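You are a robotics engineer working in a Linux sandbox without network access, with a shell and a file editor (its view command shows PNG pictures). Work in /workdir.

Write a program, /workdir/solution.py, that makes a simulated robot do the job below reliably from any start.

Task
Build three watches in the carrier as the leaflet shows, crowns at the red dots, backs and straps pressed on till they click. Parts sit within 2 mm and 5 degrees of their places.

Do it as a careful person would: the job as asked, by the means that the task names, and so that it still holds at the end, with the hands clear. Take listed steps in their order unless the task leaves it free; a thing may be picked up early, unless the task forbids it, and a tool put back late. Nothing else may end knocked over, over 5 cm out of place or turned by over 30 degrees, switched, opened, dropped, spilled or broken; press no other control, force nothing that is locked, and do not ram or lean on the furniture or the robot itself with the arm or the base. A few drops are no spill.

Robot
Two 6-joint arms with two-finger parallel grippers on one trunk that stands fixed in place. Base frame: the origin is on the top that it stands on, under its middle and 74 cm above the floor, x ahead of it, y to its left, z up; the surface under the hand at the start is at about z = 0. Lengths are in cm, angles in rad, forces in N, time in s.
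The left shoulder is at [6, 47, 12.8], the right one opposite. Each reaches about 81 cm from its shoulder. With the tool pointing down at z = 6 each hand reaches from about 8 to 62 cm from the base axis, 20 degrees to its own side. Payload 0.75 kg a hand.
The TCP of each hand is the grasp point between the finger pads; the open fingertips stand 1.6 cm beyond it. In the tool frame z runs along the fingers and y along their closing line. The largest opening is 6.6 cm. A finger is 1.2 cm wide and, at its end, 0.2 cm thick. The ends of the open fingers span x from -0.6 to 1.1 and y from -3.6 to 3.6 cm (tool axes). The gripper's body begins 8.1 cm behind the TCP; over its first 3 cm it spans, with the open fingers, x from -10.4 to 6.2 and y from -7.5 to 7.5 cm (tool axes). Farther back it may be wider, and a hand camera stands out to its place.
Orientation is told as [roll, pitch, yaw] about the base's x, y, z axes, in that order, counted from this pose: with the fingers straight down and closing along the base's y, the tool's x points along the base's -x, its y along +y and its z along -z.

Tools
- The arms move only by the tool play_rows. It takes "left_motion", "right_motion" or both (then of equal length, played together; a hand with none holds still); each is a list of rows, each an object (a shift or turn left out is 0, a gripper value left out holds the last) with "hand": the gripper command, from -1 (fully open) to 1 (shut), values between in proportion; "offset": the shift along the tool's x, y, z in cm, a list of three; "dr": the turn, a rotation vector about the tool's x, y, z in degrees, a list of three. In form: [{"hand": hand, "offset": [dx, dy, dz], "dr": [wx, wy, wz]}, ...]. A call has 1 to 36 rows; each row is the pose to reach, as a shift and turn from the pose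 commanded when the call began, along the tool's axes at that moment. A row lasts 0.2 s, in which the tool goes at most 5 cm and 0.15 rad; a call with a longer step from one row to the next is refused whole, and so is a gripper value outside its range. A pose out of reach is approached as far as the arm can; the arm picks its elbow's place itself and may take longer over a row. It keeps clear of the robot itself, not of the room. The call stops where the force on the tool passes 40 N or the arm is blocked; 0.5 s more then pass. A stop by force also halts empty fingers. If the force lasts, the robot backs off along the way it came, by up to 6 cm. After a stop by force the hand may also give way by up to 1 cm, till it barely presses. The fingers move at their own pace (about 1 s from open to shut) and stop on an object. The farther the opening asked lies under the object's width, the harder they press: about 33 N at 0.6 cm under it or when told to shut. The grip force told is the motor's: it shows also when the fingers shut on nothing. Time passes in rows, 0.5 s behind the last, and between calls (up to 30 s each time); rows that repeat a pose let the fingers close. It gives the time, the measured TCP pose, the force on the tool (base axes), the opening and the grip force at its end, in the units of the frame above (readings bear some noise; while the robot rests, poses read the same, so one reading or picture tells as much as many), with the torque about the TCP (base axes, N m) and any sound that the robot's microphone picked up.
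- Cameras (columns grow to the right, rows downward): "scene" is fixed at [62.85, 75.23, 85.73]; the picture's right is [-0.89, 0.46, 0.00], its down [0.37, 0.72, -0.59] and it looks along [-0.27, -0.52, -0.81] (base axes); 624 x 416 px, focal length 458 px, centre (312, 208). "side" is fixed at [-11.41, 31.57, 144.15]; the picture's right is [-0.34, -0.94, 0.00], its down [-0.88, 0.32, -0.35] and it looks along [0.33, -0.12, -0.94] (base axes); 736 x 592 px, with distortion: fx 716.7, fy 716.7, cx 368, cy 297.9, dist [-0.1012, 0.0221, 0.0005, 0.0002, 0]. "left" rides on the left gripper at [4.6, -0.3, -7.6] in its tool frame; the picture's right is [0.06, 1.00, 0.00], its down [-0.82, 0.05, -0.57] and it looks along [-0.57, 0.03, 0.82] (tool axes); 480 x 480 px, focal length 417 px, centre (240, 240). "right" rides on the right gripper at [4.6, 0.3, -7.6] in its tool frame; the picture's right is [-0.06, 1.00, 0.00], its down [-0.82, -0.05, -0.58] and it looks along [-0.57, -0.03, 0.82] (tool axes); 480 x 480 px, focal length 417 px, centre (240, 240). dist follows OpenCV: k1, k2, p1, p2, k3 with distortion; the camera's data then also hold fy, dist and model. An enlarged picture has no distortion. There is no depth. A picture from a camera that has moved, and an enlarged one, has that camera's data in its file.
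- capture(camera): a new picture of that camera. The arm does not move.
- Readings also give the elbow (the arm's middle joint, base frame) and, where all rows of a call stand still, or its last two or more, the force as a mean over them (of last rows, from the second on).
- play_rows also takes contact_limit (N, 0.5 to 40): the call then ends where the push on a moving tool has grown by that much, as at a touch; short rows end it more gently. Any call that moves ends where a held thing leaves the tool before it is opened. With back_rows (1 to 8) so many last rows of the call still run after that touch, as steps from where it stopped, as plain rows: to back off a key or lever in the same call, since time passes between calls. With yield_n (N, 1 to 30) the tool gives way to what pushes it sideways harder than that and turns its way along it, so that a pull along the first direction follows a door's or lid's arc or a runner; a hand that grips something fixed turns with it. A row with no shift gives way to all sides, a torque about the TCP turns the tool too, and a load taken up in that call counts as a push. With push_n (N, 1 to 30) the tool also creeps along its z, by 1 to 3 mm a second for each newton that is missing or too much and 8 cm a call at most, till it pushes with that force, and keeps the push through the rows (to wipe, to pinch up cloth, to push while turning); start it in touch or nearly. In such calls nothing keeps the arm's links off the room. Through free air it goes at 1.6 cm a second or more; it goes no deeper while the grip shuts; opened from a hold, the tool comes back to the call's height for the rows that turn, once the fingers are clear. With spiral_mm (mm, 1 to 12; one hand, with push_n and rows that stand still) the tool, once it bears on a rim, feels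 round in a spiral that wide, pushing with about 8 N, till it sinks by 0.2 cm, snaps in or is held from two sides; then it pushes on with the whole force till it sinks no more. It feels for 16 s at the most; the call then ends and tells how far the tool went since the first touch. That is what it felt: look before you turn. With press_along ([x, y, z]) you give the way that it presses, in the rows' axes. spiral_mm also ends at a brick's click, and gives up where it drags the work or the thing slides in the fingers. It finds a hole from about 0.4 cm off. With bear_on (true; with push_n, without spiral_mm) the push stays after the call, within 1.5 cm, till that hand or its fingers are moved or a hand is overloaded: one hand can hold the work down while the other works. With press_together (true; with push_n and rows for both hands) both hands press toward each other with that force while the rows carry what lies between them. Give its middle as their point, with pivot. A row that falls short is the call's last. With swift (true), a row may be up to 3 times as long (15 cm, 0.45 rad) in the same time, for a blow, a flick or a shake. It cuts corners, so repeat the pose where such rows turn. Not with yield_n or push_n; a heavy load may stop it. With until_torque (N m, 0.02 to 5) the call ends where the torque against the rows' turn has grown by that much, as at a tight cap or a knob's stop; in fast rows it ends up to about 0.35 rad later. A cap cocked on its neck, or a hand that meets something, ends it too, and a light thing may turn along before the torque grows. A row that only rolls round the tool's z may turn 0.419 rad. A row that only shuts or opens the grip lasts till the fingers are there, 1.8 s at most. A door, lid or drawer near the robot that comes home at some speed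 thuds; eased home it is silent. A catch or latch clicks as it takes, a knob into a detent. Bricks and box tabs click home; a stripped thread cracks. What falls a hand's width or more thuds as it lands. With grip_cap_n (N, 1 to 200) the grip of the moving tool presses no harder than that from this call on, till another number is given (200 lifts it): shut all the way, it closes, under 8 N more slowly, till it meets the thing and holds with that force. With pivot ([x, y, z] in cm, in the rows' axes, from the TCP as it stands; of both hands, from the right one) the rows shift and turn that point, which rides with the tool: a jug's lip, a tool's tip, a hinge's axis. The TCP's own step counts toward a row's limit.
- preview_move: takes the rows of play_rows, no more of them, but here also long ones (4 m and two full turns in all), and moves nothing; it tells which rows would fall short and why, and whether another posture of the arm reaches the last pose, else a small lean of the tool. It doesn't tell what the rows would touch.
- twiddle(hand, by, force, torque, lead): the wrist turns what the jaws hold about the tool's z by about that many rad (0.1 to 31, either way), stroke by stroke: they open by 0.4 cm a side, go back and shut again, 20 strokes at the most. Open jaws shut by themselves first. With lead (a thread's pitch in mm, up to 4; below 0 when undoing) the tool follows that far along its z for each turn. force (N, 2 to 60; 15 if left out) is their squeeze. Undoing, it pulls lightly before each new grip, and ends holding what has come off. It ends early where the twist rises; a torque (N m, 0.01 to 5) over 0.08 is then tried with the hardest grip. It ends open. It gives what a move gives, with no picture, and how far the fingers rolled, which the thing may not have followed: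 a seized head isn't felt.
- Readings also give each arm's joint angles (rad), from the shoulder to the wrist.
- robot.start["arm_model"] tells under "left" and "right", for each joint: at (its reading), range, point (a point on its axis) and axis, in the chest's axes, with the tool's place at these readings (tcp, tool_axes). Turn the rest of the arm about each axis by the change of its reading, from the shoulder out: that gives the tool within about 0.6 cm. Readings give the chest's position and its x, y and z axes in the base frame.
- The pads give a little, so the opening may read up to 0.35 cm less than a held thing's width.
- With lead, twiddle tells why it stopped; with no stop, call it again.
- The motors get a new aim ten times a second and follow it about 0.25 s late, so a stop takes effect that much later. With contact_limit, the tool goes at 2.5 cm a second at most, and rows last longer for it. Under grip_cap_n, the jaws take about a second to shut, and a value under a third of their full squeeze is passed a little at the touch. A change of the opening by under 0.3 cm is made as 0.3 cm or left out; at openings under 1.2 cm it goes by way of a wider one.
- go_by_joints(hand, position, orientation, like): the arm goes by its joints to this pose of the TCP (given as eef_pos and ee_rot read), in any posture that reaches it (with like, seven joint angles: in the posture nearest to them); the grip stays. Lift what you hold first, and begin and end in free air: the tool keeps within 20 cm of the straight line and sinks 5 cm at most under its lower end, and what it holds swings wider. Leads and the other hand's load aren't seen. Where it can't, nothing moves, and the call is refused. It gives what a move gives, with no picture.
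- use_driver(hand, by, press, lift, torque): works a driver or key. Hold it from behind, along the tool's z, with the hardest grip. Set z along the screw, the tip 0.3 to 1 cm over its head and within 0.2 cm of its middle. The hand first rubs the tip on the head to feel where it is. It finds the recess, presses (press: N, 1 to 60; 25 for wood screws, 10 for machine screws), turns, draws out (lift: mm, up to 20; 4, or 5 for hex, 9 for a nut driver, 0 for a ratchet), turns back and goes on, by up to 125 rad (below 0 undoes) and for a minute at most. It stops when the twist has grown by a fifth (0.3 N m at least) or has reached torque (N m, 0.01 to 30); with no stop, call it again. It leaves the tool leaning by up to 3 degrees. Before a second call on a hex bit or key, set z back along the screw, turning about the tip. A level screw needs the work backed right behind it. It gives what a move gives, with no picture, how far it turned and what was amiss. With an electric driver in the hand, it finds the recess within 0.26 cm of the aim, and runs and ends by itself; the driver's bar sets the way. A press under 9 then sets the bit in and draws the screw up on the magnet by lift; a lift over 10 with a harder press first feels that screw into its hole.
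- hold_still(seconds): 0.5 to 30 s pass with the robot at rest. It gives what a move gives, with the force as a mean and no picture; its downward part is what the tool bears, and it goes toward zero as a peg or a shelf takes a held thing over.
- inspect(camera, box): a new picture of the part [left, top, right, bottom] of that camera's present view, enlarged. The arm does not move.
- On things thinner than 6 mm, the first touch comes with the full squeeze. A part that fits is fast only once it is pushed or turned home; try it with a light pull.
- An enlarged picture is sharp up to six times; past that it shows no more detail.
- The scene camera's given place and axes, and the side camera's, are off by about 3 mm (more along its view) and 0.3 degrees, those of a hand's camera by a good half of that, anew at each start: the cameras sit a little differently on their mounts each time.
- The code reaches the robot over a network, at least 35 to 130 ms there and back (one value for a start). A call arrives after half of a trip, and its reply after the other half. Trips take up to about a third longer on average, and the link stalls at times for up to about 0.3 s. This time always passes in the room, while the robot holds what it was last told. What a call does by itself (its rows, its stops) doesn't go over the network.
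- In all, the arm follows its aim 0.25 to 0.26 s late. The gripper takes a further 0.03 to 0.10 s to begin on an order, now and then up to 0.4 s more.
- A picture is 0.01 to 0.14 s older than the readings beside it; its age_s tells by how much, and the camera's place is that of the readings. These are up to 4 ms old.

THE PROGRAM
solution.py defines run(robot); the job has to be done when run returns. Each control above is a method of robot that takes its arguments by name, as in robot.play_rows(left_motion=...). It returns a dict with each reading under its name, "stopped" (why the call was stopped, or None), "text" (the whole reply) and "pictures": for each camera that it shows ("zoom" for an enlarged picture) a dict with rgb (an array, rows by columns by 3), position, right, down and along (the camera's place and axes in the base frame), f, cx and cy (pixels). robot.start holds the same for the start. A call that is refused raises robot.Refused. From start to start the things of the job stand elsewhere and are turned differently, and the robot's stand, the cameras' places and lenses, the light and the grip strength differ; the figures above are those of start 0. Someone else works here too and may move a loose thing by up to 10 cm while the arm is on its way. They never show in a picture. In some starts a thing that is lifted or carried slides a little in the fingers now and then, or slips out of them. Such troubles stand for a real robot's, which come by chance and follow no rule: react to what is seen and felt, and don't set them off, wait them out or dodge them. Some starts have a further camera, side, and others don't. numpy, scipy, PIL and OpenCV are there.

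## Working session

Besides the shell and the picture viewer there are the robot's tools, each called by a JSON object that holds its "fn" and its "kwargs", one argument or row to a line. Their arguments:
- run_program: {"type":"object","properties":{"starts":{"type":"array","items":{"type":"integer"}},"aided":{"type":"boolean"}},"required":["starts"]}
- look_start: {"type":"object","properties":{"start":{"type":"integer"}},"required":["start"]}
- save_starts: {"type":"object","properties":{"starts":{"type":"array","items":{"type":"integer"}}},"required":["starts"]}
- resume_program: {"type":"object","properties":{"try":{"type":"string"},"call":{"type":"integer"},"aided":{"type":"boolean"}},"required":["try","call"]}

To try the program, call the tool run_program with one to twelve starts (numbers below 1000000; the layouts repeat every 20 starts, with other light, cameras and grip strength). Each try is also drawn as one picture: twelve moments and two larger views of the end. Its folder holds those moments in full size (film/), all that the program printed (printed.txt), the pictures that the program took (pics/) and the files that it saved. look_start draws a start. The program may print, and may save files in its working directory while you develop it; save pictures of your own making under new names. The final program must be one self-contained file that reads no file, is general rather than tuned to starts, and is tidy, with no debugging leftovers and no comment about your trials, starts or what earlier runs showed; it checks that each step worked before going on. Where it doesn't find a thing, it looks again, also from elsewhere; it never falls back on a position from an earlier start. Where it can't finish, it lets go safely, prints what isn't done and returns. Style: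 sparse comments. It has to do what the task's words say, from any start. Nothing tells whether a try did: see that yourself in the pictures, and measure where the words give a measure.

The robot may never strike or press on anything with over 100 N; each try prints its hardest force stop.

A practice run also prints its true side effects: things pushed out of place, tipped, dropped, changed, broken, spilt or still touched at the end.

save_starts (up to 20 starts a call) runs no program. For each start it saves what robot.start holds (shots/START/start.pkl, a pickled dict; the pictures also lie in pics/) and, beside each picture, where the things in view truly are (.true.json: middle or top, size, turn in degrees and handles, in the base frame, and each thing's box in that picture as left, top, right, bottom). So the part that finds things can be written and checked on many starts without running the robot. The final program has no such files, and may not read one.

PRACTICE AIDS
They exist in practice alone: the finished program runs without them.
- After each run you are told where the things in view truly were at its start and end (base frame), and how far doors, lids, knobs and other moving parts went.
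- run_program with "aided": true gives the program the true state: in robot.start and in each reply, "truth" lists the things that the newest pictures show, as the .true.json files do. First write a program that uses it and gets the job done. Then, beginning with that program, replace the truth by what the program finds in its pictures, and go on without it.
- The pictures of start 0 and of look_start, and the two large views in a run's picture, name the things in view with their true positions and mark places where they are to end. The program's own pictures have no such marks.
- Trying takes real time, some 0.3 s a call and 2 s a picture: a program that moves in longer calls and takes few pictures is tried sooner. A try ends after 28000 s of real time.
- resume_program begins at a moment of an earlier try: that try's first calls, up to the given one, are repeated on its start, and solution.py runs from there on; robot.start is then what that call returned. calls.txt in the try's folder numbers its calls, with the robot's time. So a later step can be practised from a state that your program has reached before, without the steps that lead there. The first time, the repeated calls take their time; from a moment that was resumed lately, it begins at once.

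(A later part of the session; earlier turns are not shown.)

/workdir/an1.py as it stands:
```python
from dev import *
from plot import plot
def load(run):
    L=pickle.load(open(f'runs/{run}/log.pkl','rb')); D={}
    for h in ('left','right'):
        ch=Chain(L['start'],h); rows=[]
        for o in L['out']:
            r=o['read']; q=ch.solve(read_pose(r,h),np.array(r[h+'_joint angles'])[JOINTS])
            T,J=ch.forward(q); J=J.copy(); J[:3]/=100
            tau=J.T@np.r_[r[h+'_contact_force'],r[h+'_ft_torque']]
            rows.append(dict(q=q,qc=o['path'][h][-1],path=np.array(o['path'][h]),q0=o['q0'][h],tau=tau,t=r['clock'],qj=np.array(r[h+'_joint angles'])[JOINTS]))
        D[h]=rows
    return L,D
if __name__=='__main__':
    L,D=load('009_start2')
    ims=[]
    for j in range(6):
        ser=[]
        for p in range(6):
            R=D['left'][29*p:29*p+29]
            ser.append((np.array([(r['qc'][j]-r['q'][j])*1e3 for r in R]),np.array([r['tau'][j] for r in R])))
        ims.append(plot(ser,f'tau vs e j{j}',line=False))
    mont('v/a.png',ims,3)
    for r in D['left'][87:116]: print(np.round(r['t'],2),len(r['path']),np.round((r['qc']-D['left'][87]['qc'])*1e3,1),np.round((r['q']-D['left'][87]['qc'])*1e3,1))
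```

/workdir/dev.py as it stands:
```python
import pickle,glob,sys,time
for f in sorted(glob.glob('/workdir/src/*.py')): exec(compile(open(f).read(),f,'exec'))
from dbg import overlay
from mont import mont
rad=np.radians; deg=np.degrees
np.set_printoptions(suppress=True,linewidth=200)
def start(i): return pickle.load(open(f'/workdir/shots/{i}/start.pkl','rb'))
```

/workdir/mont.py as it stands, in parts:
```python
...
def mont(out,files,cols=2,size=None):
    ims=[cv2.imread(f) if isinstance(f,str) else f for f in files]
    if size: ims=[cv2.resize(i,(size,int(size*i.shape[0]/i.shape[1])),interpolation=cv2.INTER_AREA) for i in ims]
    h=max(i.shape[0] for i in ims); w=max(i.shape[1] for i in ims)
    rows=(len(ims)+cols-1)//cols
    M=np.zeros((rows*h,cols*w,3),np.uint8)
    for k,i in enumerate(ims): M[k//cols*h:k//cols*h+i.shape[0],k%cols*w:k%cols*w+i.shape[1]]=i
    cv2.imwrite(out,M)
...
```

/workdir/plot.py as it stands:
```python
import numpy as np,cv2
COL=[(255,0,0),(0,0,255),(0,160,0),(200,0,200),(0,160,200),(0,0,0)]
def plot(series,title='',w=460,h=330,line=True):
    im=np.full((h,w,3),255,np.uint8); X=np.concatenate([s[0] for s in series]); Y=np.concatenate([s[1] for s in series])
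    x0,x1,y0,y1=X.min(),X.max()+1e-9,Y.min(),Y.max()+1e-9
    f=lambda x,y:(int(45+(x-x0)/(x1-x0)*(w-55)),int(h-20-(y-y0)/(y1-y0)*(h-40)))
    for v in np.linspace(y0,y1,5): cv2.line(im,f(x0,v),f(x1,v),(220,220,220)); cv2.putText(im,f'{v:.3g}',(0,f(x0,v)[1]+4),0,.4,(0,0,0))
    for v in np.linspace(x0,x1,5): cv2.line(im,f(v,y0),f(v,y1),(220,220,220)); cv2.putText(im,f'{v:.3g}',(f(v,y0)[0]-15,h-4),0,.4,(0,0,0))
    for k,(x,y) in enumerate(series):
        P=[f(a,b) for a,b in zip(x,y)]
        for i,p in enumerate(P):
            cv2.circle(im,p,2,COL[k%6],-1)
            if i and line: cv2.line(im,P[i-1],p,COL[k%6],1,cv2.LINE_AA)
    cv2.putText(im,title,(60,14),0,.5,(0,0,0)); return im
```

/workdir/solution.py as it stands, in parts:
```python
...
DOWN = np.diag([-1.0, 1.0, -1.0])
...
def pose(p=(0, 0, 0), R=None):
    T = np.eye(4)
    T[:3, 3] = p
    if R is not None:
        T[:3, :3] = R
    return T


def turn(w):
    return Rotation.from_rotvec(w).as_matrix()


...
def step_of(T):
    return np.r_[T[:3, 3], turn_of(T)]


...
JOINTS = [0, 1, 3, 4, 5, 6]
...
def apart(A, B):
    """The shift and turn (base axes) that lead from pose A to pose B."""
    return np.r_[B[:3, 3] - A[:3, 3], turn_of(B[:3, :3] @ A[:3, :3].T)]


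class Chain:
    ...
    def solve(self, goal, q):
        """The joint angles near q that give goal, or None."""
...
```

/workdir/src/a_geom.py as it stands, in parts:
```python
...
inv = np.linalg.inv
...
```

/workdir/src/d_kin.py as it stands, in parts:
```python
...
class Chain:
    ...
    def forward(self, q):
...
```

View /workdir/v/a.png

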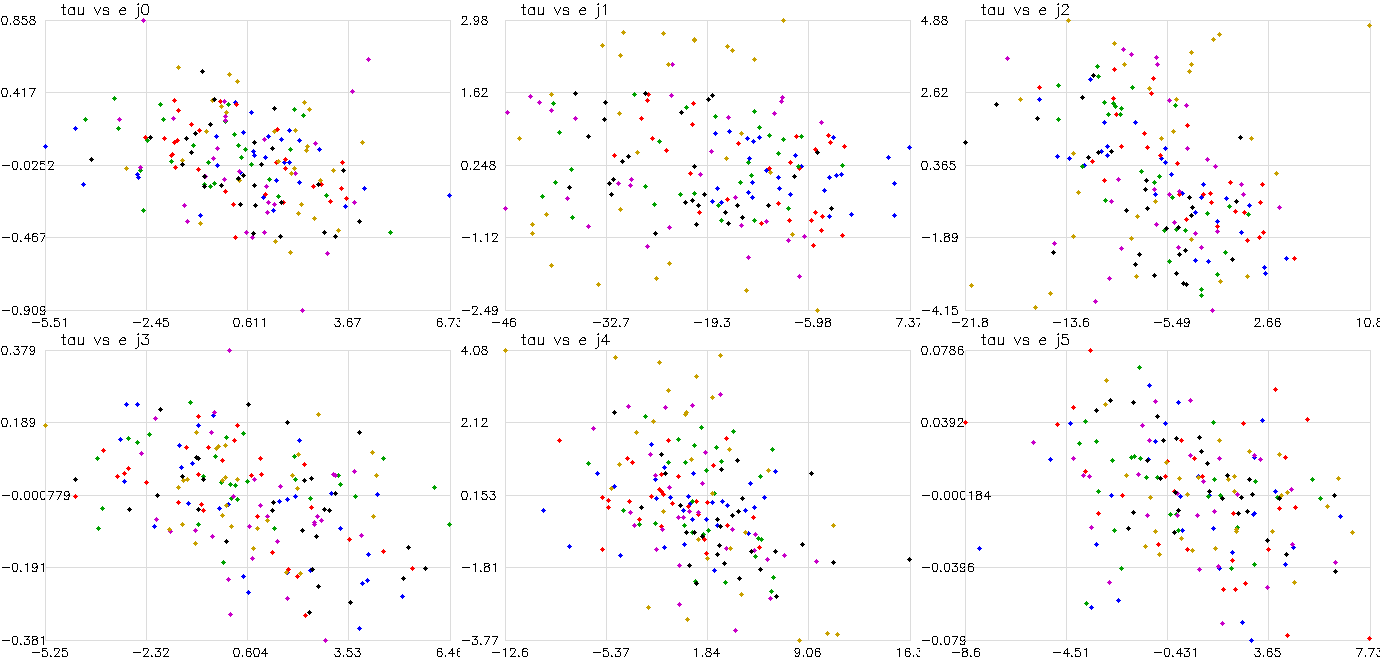

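```bash
cd /workdir; cat > an2.py <<'E'
from an1 import *
L,D=load('009_start2')
h='left'; ch=Chain(L['start'],h)
for p in range(6):
    R=D[h][29*p:29*p+29]; O=L['out'][29*p:29*p+29]
    E=np.array([(r['qc']-r['q'])*1e3 for r in R]); F=np.array([np.r_[o['read'][h+'_contact_force'],o['read'][h+'_ft_torque']] for o in O])
    A=np.c_[E,np.ones(len(E))]; c,*_=np.linalg.lstsq(A,F,rcond=None)
    print(p,'resid',np.round((F-A@c).std(0),3),'std',np.round(F.std(0),3)); print(np.round(c.T,3))
    T,J=ch.forward(R[0]['q']); J=J.copy(); J[:3]/=100; print(np.round(inv(J).T,2))
print(L['out'][40]['read']['text'])
E
python an2.py
```

```text
0 resid [1.545 1.003 1.054 0.078 0.129 0.018] std [3.509 1.963 2.026 0.119 0.186 0.036]
[[ 0.303 -0.263  0.44   0.179  0.236 -0.122  0.96 ]
 [ 0.062  0.116 -0.237  0.007 -0.088 -0.134 -0.932]
 [ 0.141  0.131  0.34  -0.02  -0.035 -0.077  2.631]
 [-0.005 -0.004 -0.009  0.005 -0.018  0.01  -0.036]
 [ 0.005 -0.011 -0.01  -0.024 -0.022 -0.015 -0.076]
 [ 0.002  0.     0.002 -0.011 -0.002 -0.005  0.016]]
[[-2.8   3.08 -2.36 -0.07 -0.72 -2.77]
 [-4.05 -2.13  1.63 -0.1   0.49 -4.  ]
 [ 0.   -1.99 -2.25  0.    4.24 -0.01]
 [ 0.81  0.43 -0.32 -0.9   0.46  1.23]
 [-0.56  0.62 -0.46  0.62  0.66 -0.85]
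 [-0.02  0.   -0.    0.02  0.    0.97]]
1 resid [1.329 0.845 1.103 0.088 0.145 0.027] std [3.687 2.249 2.548 0.101 0.177 0.04 ]
[[-0.127 -0.25   0.483 -0.039  0.346 -0.071 -1.038]
 [ 0.34   0.144 -0.223  0.146 -0.189 -0.05   0.782]
 [-0.144  0.186  0.304 -0.071  0.033 -0.051  3.518]
 [-0.018 -0.    -0.003  0.007 -0.009  0.004 -0.001]
 [-0.03   0.003 -0.    -0.011 -0.015 -0.016  0.08 ]
 [ 0.004 -0.    -0.001 -0.009 -0.    -0.006 -0.002]]
[[-1.47  2.63 -3.26 -0.02  0.63 -1.45]
 [-2.68 -1.44  1.79 -0.04 -0.35 -2.65]
 [-0.   -1.61 -1.78 -0.    3.4   0.  ]
 [ 0.53  0.29 -0.35 -0.98  0.54  1.  ]
 [-0.29  0.53 -0.65  0.54  1.   -0.55]
 [-0.01  0.   -0.    0.02 -0.    0.98]]
2 resid [2.241 1.657 1.039 0.081 0.125 0.02 ] std [5.515 4.121 1.438 0.094 0.141 0.027]
[[ 0.405 -0.3    0.651 -0.131  0.358 -0.161 -2.096]
 [-0.23   0.227 -0.456  0.141 -0.325  0.132  1.78 ]
 [ 0.09   0.093  0.2    0.082  0.108  0.064  2.581]
 [ 0.008 -0.003 -0.008  0.002 -0.009 -0.001 -0.096]
 [-0.011  0.001 -0.007 -0.002 -0.016  0.006  0.053]
 [-0.003  0.001  0.002 -0.005 -0.001 -0.003  0.038]]
[[-1.25  2.61 -4.16 -0.02  1.55 -1.25]
 [-1.83 -1.79  2.85 -0.03 -1.07 -1.82]
 [ 0.   -1.14 -1.73  0.    2.87 -0.01]
 [ 0.37  0.36 -0.56 -0.86  0.77  0.66]
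 [-0.25  0.52 -0.83  0.59  1.13 -0.45]
 [-0.01  0.   -0.    0.02  0.    0.99]]
3 resid [4.084 2.837 1.24  0.097 0.109 0.023] std [6.981 4.879 1.989 0.137 0.14  0.031]
[[ 0.059 -0.306  0.418  0.904  1.066  0.079 -5.865]
 [ 0.128  0.218 -0.241 -0.51  -0.636  0.043  4.27 ]
 [ 0.053  0.09   0.131  0.433  0.318  0.094  1.525]
 [ 0.007  0.001 -0.01   0.046 -0.002  0.001 -0.084]
 [-0.005  0.001 -0.01   0.036 -0.005 -0.01  -0.089]
 [-0.005  0.    -0.002 -0.01  -0.003 -0.003  0.003]]
[[-1.08  3.34 -5.9  -0.02  2.55 -1.08]
 [-1.59 -2.28  4.02 -0.03 -1.74 -1.58]
 [ 0.   -0.72 -2.11  0.    2.83 -0.  ]
 [ 0.32  0.46 -0.8  -0.83  0.91  0.46]
 [-0.22  0.67 -1.17  0.57  1.33 -0.32]
 [-0.01  0.   -0.    0.02  0.    0.99]]
4 resid [5.296 4.175 1.794 0.121 0.134 0.022] std [10.516  8.222  2.521  0.147  0.175  0.024]
[[ -1.079  -0.449   0.658   0.009   1.947   0.108 -10.384]
 [  0.955   0.336  -0.533  -0.033  -1.517  -0.175   7.509]
 [ -0.368   0.052   0.258   0.054   0.538   0.022   1.768]
 [ -0.017  -0.001  -0.      0.014   0.01    0.007  -0.083]
 [ -0.02   -0.001  -0.006  -0.009   0.015  -0.003  -0.11 ]
 [ -0.002  -0.     -0.      0.     -0.002  -0.003   0.003]]
[[ -1.06   6.12 -11.67  -0.02   5.55  -1.05]
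 [ -1.4   -4.63   8.82  -0.03  -4.19  -1.4 ]
 [ -0.     0.3   -3.9    0.     3.6    0.  ]
 [  0.28   0.92  -1.75  -0.79   1.43   0.25]
 [ -0.21   1.22  -2.32   0.6    1.89  -0.19]
 [ -0.01  -0.     0.     0.02  -0.     0.99]]
5 resid [2.652 1.326 1.729 0.074 0.128 0.017] std [5.127 2.898 2.666 0.119 0.188 0.023]
[[ 0.417 -0.352  0.486 -0.127  0.577 -0.065 -3.119]
 [-0.037  0.19  -0.257  0.154 -0.331  0.027  1.725]
 [ 0.293 -0.025  0.37   0.076  0.321 -0.06   1.336]
 [ 0.029 -0.001 -0.006  0.006 -0.014 -0.017 -0.027]
 [ 0.032 -0.003 -0.013 -0.016 -0.025  0.    -0.079]
 [ 0.001  0.001 -0.001 -0.002  0.001 -0.005  0.018]]
[[-1.12  3.15 -4.52 -0.04  1.37 -1.12]
 [-2.03 -1.74  2.49 -0.07 -0.76 -2.03]
 [ 0.   -0.03 -3.29 -0.    3.32 -0.  ]
 [ 0.41  0.35 -0.49 -0.86  0.62  0.41]
 [-0.22  0.63 -0.88  0.47  1.13 -0.23]
 [-0.02  0.   -0.    0.04  0.    0.98]]
clock: 68.8
left_eef_pos: [34.64, 31.48, 8.56]
left_ee_rot: [0.01, 0.016, -0.002]
left_contact_force: [-5.9, 4.1, -1.6]
left_ft_torque: [-0.06, -0.28, -0.01]
left_opening: 6.6
left_grip_force: 0.0
left_joint angles: [0.497, 0.019, 0.0, 2.044, -0.002, 1.1, 0.497]
left_elbow: [11.69, 43.89, 42.71]
right_eef_pos: [34.88, -31.02, 8.52]
right_ee_rot: [-0.005, 0.011, 0.005]
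right_contact_force: [5.0, 3.7, -0.6]
right_ft_torque: [-0.12, 0.09, 0.01]
right_opening: 6.6
right_grip_force: 0.1
right_joint angles: [0.504, 0.028, 0.0, 2.033, 0.002, 1.093, 0.497]
right_elbow: [11.9, -43.71, 42.6]
left joints allow a turn about the tool's z of: [3.491, -2.443]
right joints allow a turn about the tool's z of: [2.443, -3.491]
chest position: [0.02, -0.02, 12.81]
chest axes: [[1.0, 0.0, 0.0], [0.0, 1.0, 0.0], [0.0, 0.0, 1.0]]
```

```bash
cd /workdir; cat > an3.py <<'E'
from an1 import *
L,D=load('009_start2')
ims=[]
for j in range(6):
    ser=[]
    for p in (2,3,4):
      for h in ('left','right'):
        R=D[h][29*p:29*p+29]; x=[];y=[]
        for k in range(2,29,2):
            x.append((R[k]['qc'][j]-R[k-1]['q'][j])*1e3); y.append((R[k]['q'][j]-R[k-1]['q'][j])*1e3)
        ser.append((np.array(x),np.array(y)))
    ims.append(plot(ser,f'dq vs (qc-q_before) j{j}',line=False))
mont('v/a.png',ims,3)
for r in D['left'][87:100]: print(np.round((r['q']-r['qj'])*1e3,1))
r=L['out'][40]['read']; print(r['left_eef_pos'],r['left_ee_rot'],r['left_joint angles'])
E
python an3.py
```

```text
[-0.3 -1.1  0.4 -0.7  0.7 -0.1]
[ 0.5 -2.   2.5 -0.9 -1.9  0.6]
[-0.2 -0.8  0.3 -0.3 -0.9 -0.1]
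[ 0.2 -1.8  1.7  0.2 -0.2 -1.7]
[ 0.5 -1.9  2.1  0.4 -0.3  1.5]
[ 0.7 -0.4  1.8  0.5 -1.4 -1.1]
[ 0.8 -0.9  2.1 -0.1 -2.2 -0.9]
[ 0.3 -1.6  1.1 -1.7  1.1  1.3]
[ 1.2 -3.1  4.3 -0.1 -2.7  1.2]
[ 1.  -2.2  1.3 -0.2 -2.8  0.4]
[ 0.7 -2.7  3.4  0.3 -1.2  0. ]
[ 1.  -1.7  1.  -0.2  1.   0.4]
[ 0.1  0.3  0.7 -0.2 -0.9 -1.3]
[34.64, 31.48, 8.56] [0.01, 0.016, -0.002] [0.497, 0.019, 0.0, 2.044, -0.002, 1.1, 0.497]
```

View /workdir/v/a.png

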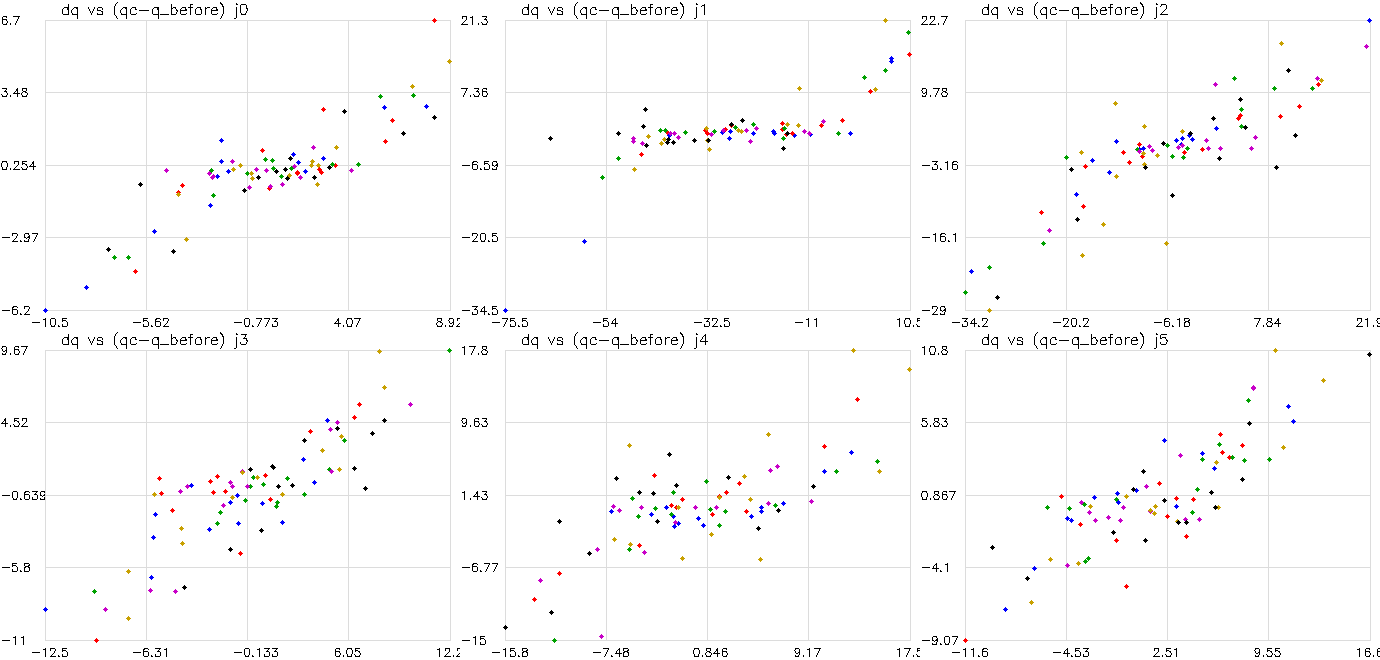

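```bash
cd /workdir; cat > body.py <<'E'
import pickle,time
def run(robot):
    S=('left','right'); ch={h:Chain(robot.start,h) for h in S}; cmd={}; qc={}; out=[]; t0=time.time()
    for h,s in zip(S,(1,-1)):
        r=robot.go_by_joints(hand=h,position=[28,28*s,20],orientation=[0,0,0]); cmd[h]=pose([28,28*s,20],DOWN)
        qc[h]=ch[h].solve(cmd[h],np.array(r[h+'_joint angles'])[JOINTS])
    def play(path):
        kw={}
        for h in S:
            rows=[]
            for q in path[h]:
                T=ch[h].forward(q)[0]; d=step_of(inv(cmd[h])@T); rows.append({'offset':d[:3].tolist(),'dr':np.degrees(d[3:]).tolist()})
            kw[h+'_motion']=rows; cmd[h]=T
        r=robot.play_rows(**kw); out.append(dict(q0=dict(qc),path=path,read=r))
        for h in S: qc[h]=path[h][-1]
        if r['stopped']: print(r['stopped'])
        return r
    W=np.array([0.8,4,2,0.8,1.5,1.2])*1e-3; ang=0.6
    goal={h:ch[h].solve(pose([6+rr*np.cos(ang),s*(47-rr*np.sin(ang)),9],DOWN),qc[h]) for h,s,rr in zip(S,(1,-1),(46,55))}
    play({h:[qc[h]+(goal[h]-qc[h])*min(k,12)/12 for k in range(1,15)] for h in S})
    for j in range(6):
        for k in list(range(1,13))+list(range(11,-13,-1))+list(range(-11,7))+[0]:
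            play({h:[goal[h]+W*np.eye(6)[j]*k] for h in S})
    pickle.dump(dict(start=robot.start,out=out),open('log.pkl','wb')); print('real',time.time()-t0)
E
cat src/*.py body.py > solution.py
```

```text
(no output)
```

{"fn": "run_program", "kwargs": {
  "starts": [2],
  "aided": true
}}

```text
start 2: the program ran to its end; ended at 262 s after 333 calls; force stops 0; side effects: none; picture: runs/010_start2/film.png
truly, at the start (base frame, cm): black watch case middle [31.7, 29.5, 0.5], turned -97.0 degrees; framed main board middle [51.2, 40.1, 1.5], turned -96.0 degrees; silver watch cell middle [43.6, 41.0, 1.5], turned -96.0 degrees; white watch case middle [25.0, 37.8, 0.5], turned 127.0 degrees; framed main board middle [50.3, 32.7, 1.5], turned -96.0 degrees; silver watch cell middle [42.8, 33.5, 1.5], turned -96.0 degrees; pink watch case middle [16.7, 9.5, 0.5], turned -144.0 degrees; framed main board middle [49.5, 25.2, 1.5], turned -96.0 degrees; silver watch cell middle [41.9, 26.1, 1.5], turned -96.0 degrees; black back cover middle [22.1, -42.5, 1.6], turned -86.0 degrees; black buckle strap middle [34.3, -41.2, 1.4], turned -86.0 degrees; black holed strap middle [35.9, -45.7, 1.3], turned -86.0 degrees; white back cover middle [21.2, -27.6, 1.6], turned -86.0 degrees; white buckle strap middle [33.1, -22.8, 1.4], turned -86.0 degrees; white holed strap middle [34.8, -27.3, 1.3], turned -86.0 degrees; pink back cover middle [21.6, -35.0, 1.6], turned -86.0 degrees
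truly, at the end (base frame, cm): black watch case middle [31.7, 29.5, 0.5], turned -97.0 degrees; framed main board middle [51.2, 40.1, 1.5], turned -96.0 degrees; silver watch cell middle [43.6, 41.0, 1.5], turned -96.0 degrees; white watch case middle [25.0, 37.8, 0.5], turned 127.0 degrees; framed main board middle [50.3, 32.7, 1.5], turned -96.0 degrees; silver watch cell middle [42.8, 33.5, 1.5], turned -96.0 degrees; pink watch case middle [16.7, 9.5, 0.5], turned -144.0 degrees; framed main board middle [49.5, 25.2, 1.5], turned -96.0 degrees; silver watch cell middle [41.9, 26.1, 1.5], turned -96.0 degrees; black back cover middle [22.1, -42.5, 1.6], turned -86.0 degrees; black buckle strap middle [34.3, -41.2, 1.4], turned -86.0 degrees; black holed strap middle [35.9, -45.7, 1.3], turned -86.0 degrees; white back cover middle [21.2, -27.6, 1.6], turned -86.0 degrees; white buckle strap middle [33.1, -22.8, 1.4], turned -86.0 degrees; white holed strap middle [34.8, -27.3, 1.3], turned -86.0 degrees; pink back cover middle [21.6, -35.0, 1.6], turned -86.0 degrees
real 144.93918442726135
```

```bash
cd /workdir; cat > an4.py <<'E'
from an1 import *
L,D=load('010_start2')
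for h in ('left','right'):
  ims=[]; ims2=[]
  R0=D[h][0]
  for j in range(6):
    R=D[h][1+55*j:1+55*j+55]
    x=np.array([(r['qc'][j]-R0['qc'][j])*1e3 for r in R])
    ims.append(plot([(x,np.array([(r['q'][j]-R0['qc'][j])*1e3 for r in R])),(x,np.array([(r['qj'][j]-R0['qc'][j])*1e3 for r in R]))],f'{h} q vs qc j{j}'))
    ims2.append(plot([(np.arange(55),np.array([(r['q'][i]-R[0]['q'][i])*1e3 for r in R])) for i in range(6) if i!=j],f'{h} others j{j}'))
  mont(f'v/{h}.png',ims+ims2,3)
E
python an4.py
```

```text
(no output)
```

View /workdir/v/left.png

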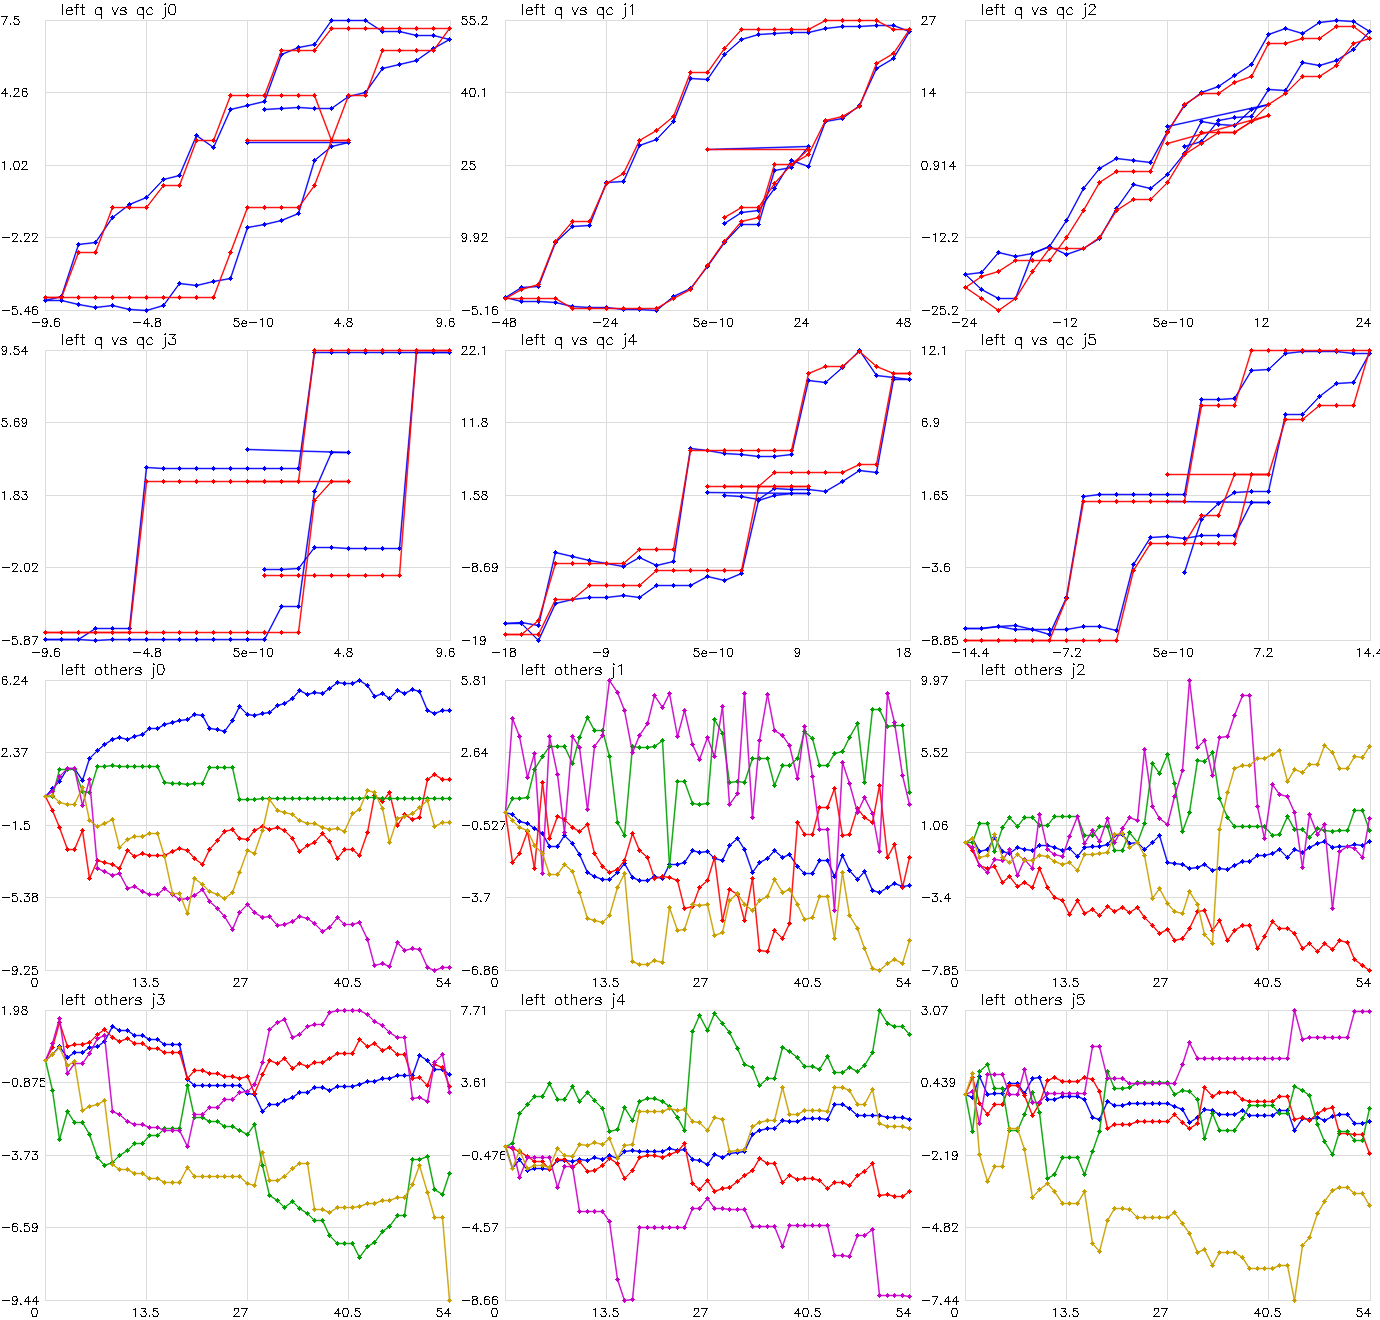

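```bash
cd /workdir; cat > an5.py <<'E'
from an1 import *
L,D=load('010_start2')
ims=[]
for h in ('left','right'):
  R0=D[h][0]
  for j,f in ((0,None),(3,None),(4,None),(5,None),(1,None),(2,None)):
    R=D[h][1+55*j:1+55*j+55]; O=L['out'][1+55*j:1+55*j+55]
    e=np.array([(r['qc'][j]-r['q'][j])*1e3 for r in R])
    ch=Chain(L['start'],h); T,J=ch.forward(R0['q'])
    F=np.array([o['read'][h+'_contact_force'] for o in O]); M=np.array([o['read'][h+'_ft_torque'] for o in O])
    y=-(F@J[:3,j]/100 if j<3 else M@J[3:,j])
    y=y-y.mean()
    ims.append(plot([(np.arange(55),e-e.mean()),(np.arange(55),y/y.std()*e.std())],f'{h} j{j} e(blue) tau(red) sd {y.std():.3f} r={np.corrcoef(e,y)[0,1]:.2f}'))
mont('v/a.png',ims,3)
E
python an5.py
```

```text
(no output)
```

View /workdir/v/a.png

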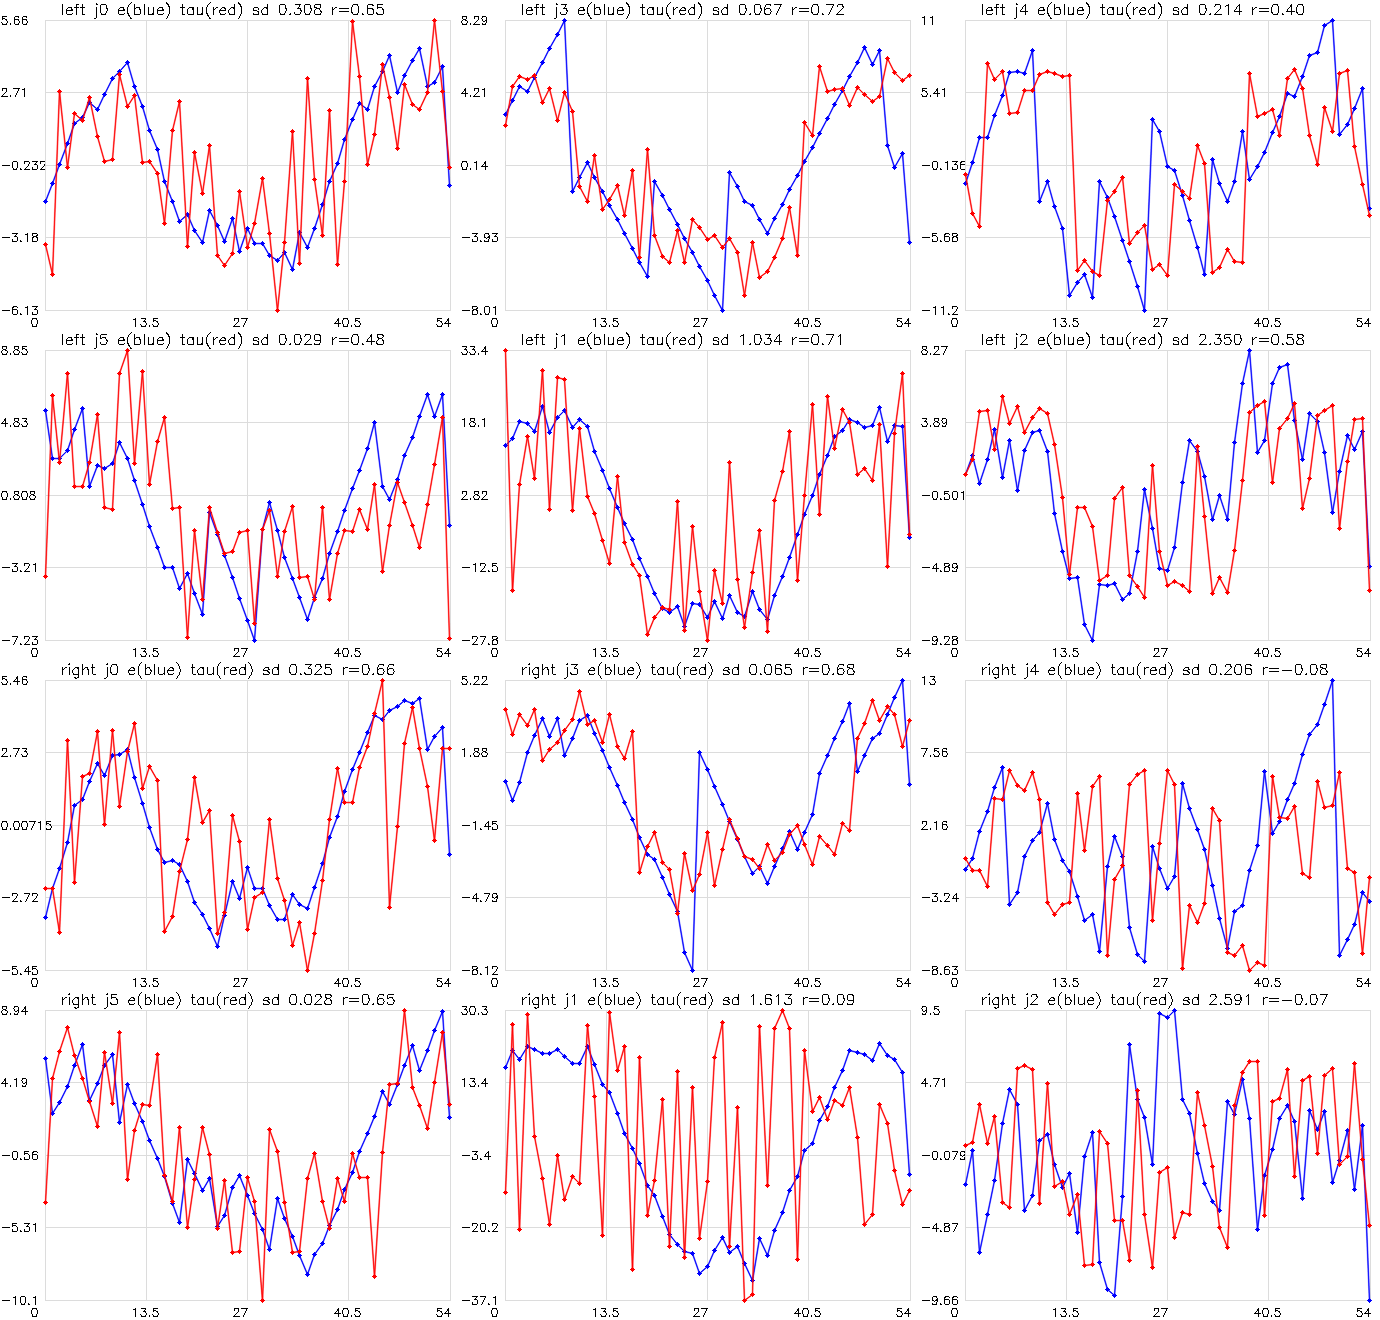

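```bash
cd /workdir; cat > body.py <<'E'
import pickle,time
def run(robot):
    S=('left','right'); ch={h:Chain(robot.start,h) for h in S}; cmd={}; qc={}; out=[]; t0=time.time(); rng=np.random.default_rng(2)
    for h,s in zip(S,(1,-1)):
        r=robot.go_by_joints(hand=h,position=[28,28*s,20],orientation=[0,0,0]); cmd[h]=pose([28,28*s,20],DOWN)
        qc[h]=ch[h].solve(cmd[h],np.array(r[h+'_joint angles'])[JOINTS])
    def play(path,**tag):
        kw={}
        for h in S:
            rows=[]
            for q in path[h]:
                T=ch[h].forward(q)[0]; d=step_of(inv(cmd[h])@T); rows.append({'offset':d[:3].tolist(),'dr':np.degrees(d[3:]).tolist()})
            kw[h+'_motion']=rows; cmd[h]=T
        r=robot.play_rows(**kw); out.append(dict(q0=dict(qc),path=path,read=r,**tag))
        for h in S: qc[h]=path[h][-1]
        if r['stopped']: print(r['stopped'])
        return r
    ang=0.6
    T0={h:pose([6+rr*np.cos(ang),s*(47-rr*np.sin(ang)),9],DOWN) for h,s,rr in zip(S,(1,-1),(46,55))}
    g0={h:ch[h].solve(T0[h],qc[h]) for h in S}
    play({h:[qc[h]+(g0[h]-qc[h])*min(k,12)/12 for k in range(1,15)] for h in S},kind=-1)
    d=np.array([-14,-65,-35,-15,-25,-20])*1e-3; B=np.array([4,22,10,8,10,8])*1e-3
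    for kind in range(7):
      for n in range(14):
        v=np.r_[rng.uniform(-.2,.2,3),rng.uniform(-.01,.01)]; path={}
        for h in S:
            T=pose(T0[h][:3,3]+v[:3],turn([0,0,v[3]])@DOWN); g=ch[h].solve(T,g0[h]); up=ch[h].solve(pose((0,0,3))@T,g)-g
            path[h]=[[g+up,g+up,g+up/2,g],
                     [g+d,g+d,g+d/2,g],
                     [g+d,g+d]+[g+d*k/6 for k in range(5,-1,-1)],
                     [g+B*a for a in (2,-1.7,1.45,-1.2,1,-.8,.6,0)],
                     [g+B*a for a in (1.6,1.6,-1.3,-1.3,1,1,-.7,-.7,0)],
                     [g+d,g+d,g],
                     [g+d,g+d,g+d/2,g,g+B*[0,0,0,0,0,3],g]][kind]
        play(path,kind=kind)
    pickle.dump(dict(start=robot.start,out=out),open('log.pkl','wb')); print('real',time.time()-t0)
E
cat src/*.py body.py > solution.py
cat > an6.py <<'E'
from an1 import *
L,D=load(sys.argv[1])
for h in ('left','right'):
  ch=Chain(L['start'],h)
  for kind in sorted({o['kind'] for o in L['out']})[1:]:
    R=[r for r,o in zip(D[h],L['out']) if o['kind']==kind][1:]
    e=np.array([(r['qc']-r['q'])*1e3 for r in R]); c=np.array([apart(ch.forward(r['qc'])[0],ch.forward(r['q'])[0]) for r in R])
    a=-0.6 if h=='left' else 0.6; c[:,:3]=c[:,:3]@turn([0,0,a])
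    print(h,kind,'e',np.round(e.mean(0),1),'sd',np.round(e.std(0),1),'cart sd mm r,t,z',np.round(c.std(0)[:3]*10,2),'mrad',np.round(c.std(0)[3:]*1e3,1))
E
```

```text
(no output)
```

{"fn": "run_program", "kwargs": {
  "starts": [2],
  "aided": true
}}

```text
start 2: the program crashed; ended at 27 s after 19 calls; force stops 0; side effects: none; picture: runs/011_start2/film.png
truly, at the start (base frame, cm): black watch case middle [31.7, 29.5, 0.5], turned -97.0 degrees; framed main board middle [51.2, 40.1, 1.5], turned -96.0 degrees; silver watch cell middle [43.6, 41.0, 1.5], turned -96.0 degrees; white watch case middle [25.0, 37.8, 0.5], turned 127.0 degrees; framed main board middle [50.3, 32.7, 1.5], turned -96.0 degrees; silver watch cell middle [42.8, 33.5, 1.5], turned -96.0 degrees; pink watch case middle [16.7, 9.5, 0.5], turned -144.0 degrees; framed main board middle [49.5, 25.2, 1.5], turned -96.0 degrees; silver watch cell middle [41.9, 26.1, 1.5], turned -96.0 degrees; black back cover middle [22.1, -42.5, 1.6], turned -86.0 degrees; black buckle strap middle [34.3, -41.2, 1.4], turned -86.0 degrees; black holed strap middle [35.9, -45.7, 1.3], turned -86.0 degrees; white back cover middle [21.2, -27.6, 1.6], turned -86.0 degrees; white buckle strap middle [33.1, -22.8, 1.4], turned -86.0 degrees; white holed strap middle [34.8, -27.3, 1.3], turned -86.0 degrees; pink back cover middle [21.6, -35.0, 1.6], turned -86.0 degrees
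truly, at the end (base frame, cm): black watch case middle [31.7, 29.5, 0.5], turned -97.0 degrees; framed main board middle [51.2, 40.1, 1.5], turned -96.0 degrees; silver watch cell middle [43.6, 41.0, 1.5], turned -96.0 degrees; white watch case middle [25.0, 37.8, 0.5], turned 127.0 degrees; framed main board middle [50.3, 32.7, 1.5], turned -96.0 degrees; silver watch cell middle [42.8, 33.5, 1.5], turned -96.0 degrees; pink watch case middle [16.7, 9.5, 0.5], turned -144.0 degrees; framed main board middle [49.5, 25.2, 1.5], turned -96.0 degrees; silver watch cell middle [41.9, 26.1, 1.5], turned -96.0 degrees; black back cover middle [22.1, -42.5, 1.6], turned -86.0 degrees; black buckle strap middle [34.3, -41.2, 1.4], turned -86.0 degrees; black holed strap middle [35.9, -45.7, 1.3], turned -86.0 degrees; white back cover middle [21.2, -27.6, 1.6], turned -86.0 degrees; white buckle strap middle [33.1, -22.8, 1.4], turned -86.0 degrees; white holed strap middle [34.8, -27.3, 1.3], turned -86.0 degrees; pink back cover middle [21.6, -35.0, 1.6], turned -86.0 degrees
Traceback (most recent call last):
  File "solution.py", line 495, in run
    play(path,kind=kind)
    ~~~~^^^^^^^^^^^^^^^^
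  File "solution.py", line 474, in play
    r=robot.play_rows(**kw); out.append(dict(q0=dict(qc),path=path,read=r,**tag))
Refused: row 1 steps farther than a row can; nothing moved
```

```bash
cd /workdir; python an6.py 011_start2
```

```text
Traceback (most recent call last):
  File "/workdir/an6.py", line 2, in <module>
    L,D=load(sys.argv[1])
        ~~~~^^^^^^^^^^^^^
  File "/workdir/an1.py", line 4, in load
    L=pickle.load(open(f'runs/{run}/log.pkl','rb')); D={}
                  ~~~~^^^^^^^^^^^^^^^^^^^^^^^^^^^^
FileNotFoundError: [Errno 2] No such file or directory: 'runs/011_start2/log.pkl'
```

```bash
cd /workdir; sed -i 's/r=robot.play_rows(\*\*kw)/r=robot.play_rows(**kw)/; s/path\[h\]=\[\[g+up,g+up/path[h]=[g+d*0.5*(kind in (1,2,5,6))]+[[g+up,g+up/; s/\[g+d,g+d,g\],/[g+d,g+d,g+d*.7,g],/; s/(2,-1.7,1.45/(1.7,-1.5,1.35/' body.py; cat src/*.py body.py > solution.py
```

```text
(no output)
```

{"fn": "run_program", "kwargs": {
  "starts": [2],
  "aided": true
}}

```text
start 2: the program crashed; ended at 84 s after 46 calls; force stops 0; side effects: none; picture: runs/012_start2/film.png
truly, at the start (base frame, cm): black watch case middle [31.7, 29.5, 0.5], turned -97.0 degrees; framed main board middle [51.2, 40.1, 1.5], turned -96.0 degrees; silver watch cell middle [43.6, 41.0, 1.5], turned -96.0 degrees; white watch case middle [25.0, 37.8, 0.5], turned 127.0 degrees; framed main board middle [50.3, 32.7, 1.5], turned -96.0 degrees; silver watch cell middle [42.8, 33.5, 1.5], turned -96.0 degrees; pink watch case middle [16.7, 9.5, 0.5], turned -144.0 degrees; framed main board middle [49.5, 25.2, 1.5], turned -96.0 degrees; silver watch cell middle [41.9, 26.1, 1.5], turned -96.0 degrees; black back cover middle [22.1, -42.5, 1.6],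 turned -86.0 degrees; black buckle strap middle [34.3, -41.2, 1.4], turned -86.0 degrees; black holed strap middle [35.9, -45.7, 1.3], turned -86.0 degrees; white back cover middle [21.2, -27.6, 1.6], turned -86.0 degrees; white buckle strap middle [33.1, -22.8, 1.4], turned -86.0 degrees; white holed strap middle [34.8, -27.3, 1.3], turned -86.0 degrees; pink back cover middle [21.6, -35.0, 1.6], turned -86.0 degrees
truly, at the end (base frame, cm): black watch case middle [31.7, 29.5, 0.5], turned -97.0 degrees; framed main board middle [51.2, 40.1, 1.5], turned -96.0 degrees; silver watch cell middle [43.6, 41.0, 1.5], turned -96.0 degrees; white watch case middle [25.0, 37.8, 0.5], turned 127.0 degrees; framed main board middle [50.3, 32.7, 1.5], turned -96.0 degrees; silver watch cell middle [42.8, 33.5, 1.5], turned -96.0 degrees; pink watch case middle [16.7, 9.5, 0.5], turned -144.0 degrees; framed main board middle [49.5, 25.2, 1.5], turned -96.0 degrees; silver watch cell middle [41.9, 26.1, 1.5], turned -96.0 degrees; black back cover middle [22.1, -42.5, 1.6], turned -86.0 degrees; black buckle strap middle [34.3, -41.2, 1.4], turned -86.0 degrees; black holed strap middle [35.9, -45.7, 1.3], turned -86.0 degrees; white back cover middle [21.2, -27.6, 1.6], turned -86.0 degrees; white buckle strap middle [33.1, -22.8, 1.4], turned -86.0 degrees; white holed strap middle [34.8, -27.3, 1.3], turned -86.0 degrees; pink back cover middle [21.6, -35.0, 1.6], turned -86.0 degrees
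Traceback (most recent call last):
  File "solution.py", line 495, in run
    play(path,kind=kind)
    ~~~~^^^^^^^^^^^^^^^^
  File "solution.py", line 474, in play
    r=robot.play_rows(**kw); out.append(dict(q0=dict(qc),path=path,read=r,**tag))
Refused: row 3 steps farther than a row can; nothing moved
```

```bash
cd /workdir; python an6.py 012_start2
```

```text
Traceback (most recent call last):
  File "/workdir/an6.py", line 2, in <module>
    L,D=load(sys.argv[1])
        ~~~~^^^^^^^^^^^^^
  File "/workdir/an1.py", line 4, in load
    L=pickle.load(open(f'runs/{run}/log.pkl','rb')); D={}
                  ~~~~^^^^^^^^^^^^^^^^^^^^^^^^^^^^
FileNotFoundError: [Errno 2] No such file or directory: 'runs/012_start2/log.pkl'
```

```bash
cd /workdir; sed -i 's/r=robot.play_rows(\*\*kw)/r=robot.play_rows(swift=tag["kind"]>=3,**kw)/' body.py; cat src/*.py body.py > solution.py
```

```text
(no output)
```

{"fn": "run_program", "kwargs": {
  "starts": [2],
  "aided": true
}}

```text
start 2: the program ran to its end; ended at 204 s after 101 calls; force stops 0; side effects: none; picture: runs/013_start2/film.png
truly, at the start (base frame, cm): black watch case middle [31.7, 29.5, 0.5], turned -97.0 degrees; framed main board middle [51.2, 40.1, 1.5], turned -96.0 degrees; silver watch cell middle [43.6, 41.0, 1.5], turned -96.0 degrees; white watch case middle [25.0, 37.8, 0.5], turned 127.0 degrees; framed main board middle [50.3, 32.7, 1.5], turned -96.0 degrees; silver watch cell middle [42.8, 33.5, 1.5], turned -96.0 degrees; pink watch case middle [16.7, 9.5, 0.5], turned -144.0 degrees; framed main board middle [49.5, 25.2, 1.5], turned -96.0 degrees; silver watch cell middle [41.9, 26.1, 1.5], turned -96.0 degrees; black back cover middle [22.1, -42.5,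 1.6], turned -86.0 degrees; black buckle strap middle [34.3, -41.2, 1.4], turned -86.0 degrees; black holed strap middle [35.9, -45.7, 1.3], turned -86.0 degrees; white back cover middle [21.2, -27.6, 1.6], turned -86.0 degrees; white buckle strap middle [33.1, -22.8, 1.4], turned -86.0 degrees; white holed strap middle [34.8, -27.3, 1.3], turned -86.0 degrees; pink back cover middle [21.6, -35.0, 1.6], turned -86.0 degrees
truly, at the end (base frame, cm): black watch case middle [31.7, 29.5, 0.5], turned -97.0 degrees; framed main board middle [51.2, 40.1, 1.5], turned -96.0 degrees; silver watch cell middle [43.6, 41.0, 1.5], turned -96.0 degrees; white watch case middle [25.0, 37.8, 0.5], turned 127.0 degrees; framed main board middle [50.3, 32.7, 1.5], turned -96.0 degrees; silver watch cell middle [42.8, 33.5, 1.5], turned -96.0 degrees; pink watch case middle [16.7, 9.5, 0.5], turned -144.0 degrees; framed main board middle [49.5, 25.2, 1.5], turned -96.0 degrees; silver watch cell middle [41.9, 26.1, 1.5], turned -96.0 degrees; black back cover middle [22.1, -42.5, 1.6], turned -86.0 degrees; black buckle strap middle [34.3, -41.2, 1.4], turned -86.0 degrees; black holed strap middle [35.9, -45.7, 1.3], turned -86.0 degrees; white back cover middle [21.2, -27.6, 1.6], turned -86.0 degrees; white buckle strap middle [33.1, -22.8, 1.4], turned -86.0 degrees; white holed strap middle [34.8, -27.3, 1.3], turned -86.0 degrees; pink back cover middle [21.6, -35.0, 1.6], turned -86.0 degrees
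real 91.47873258590698
```

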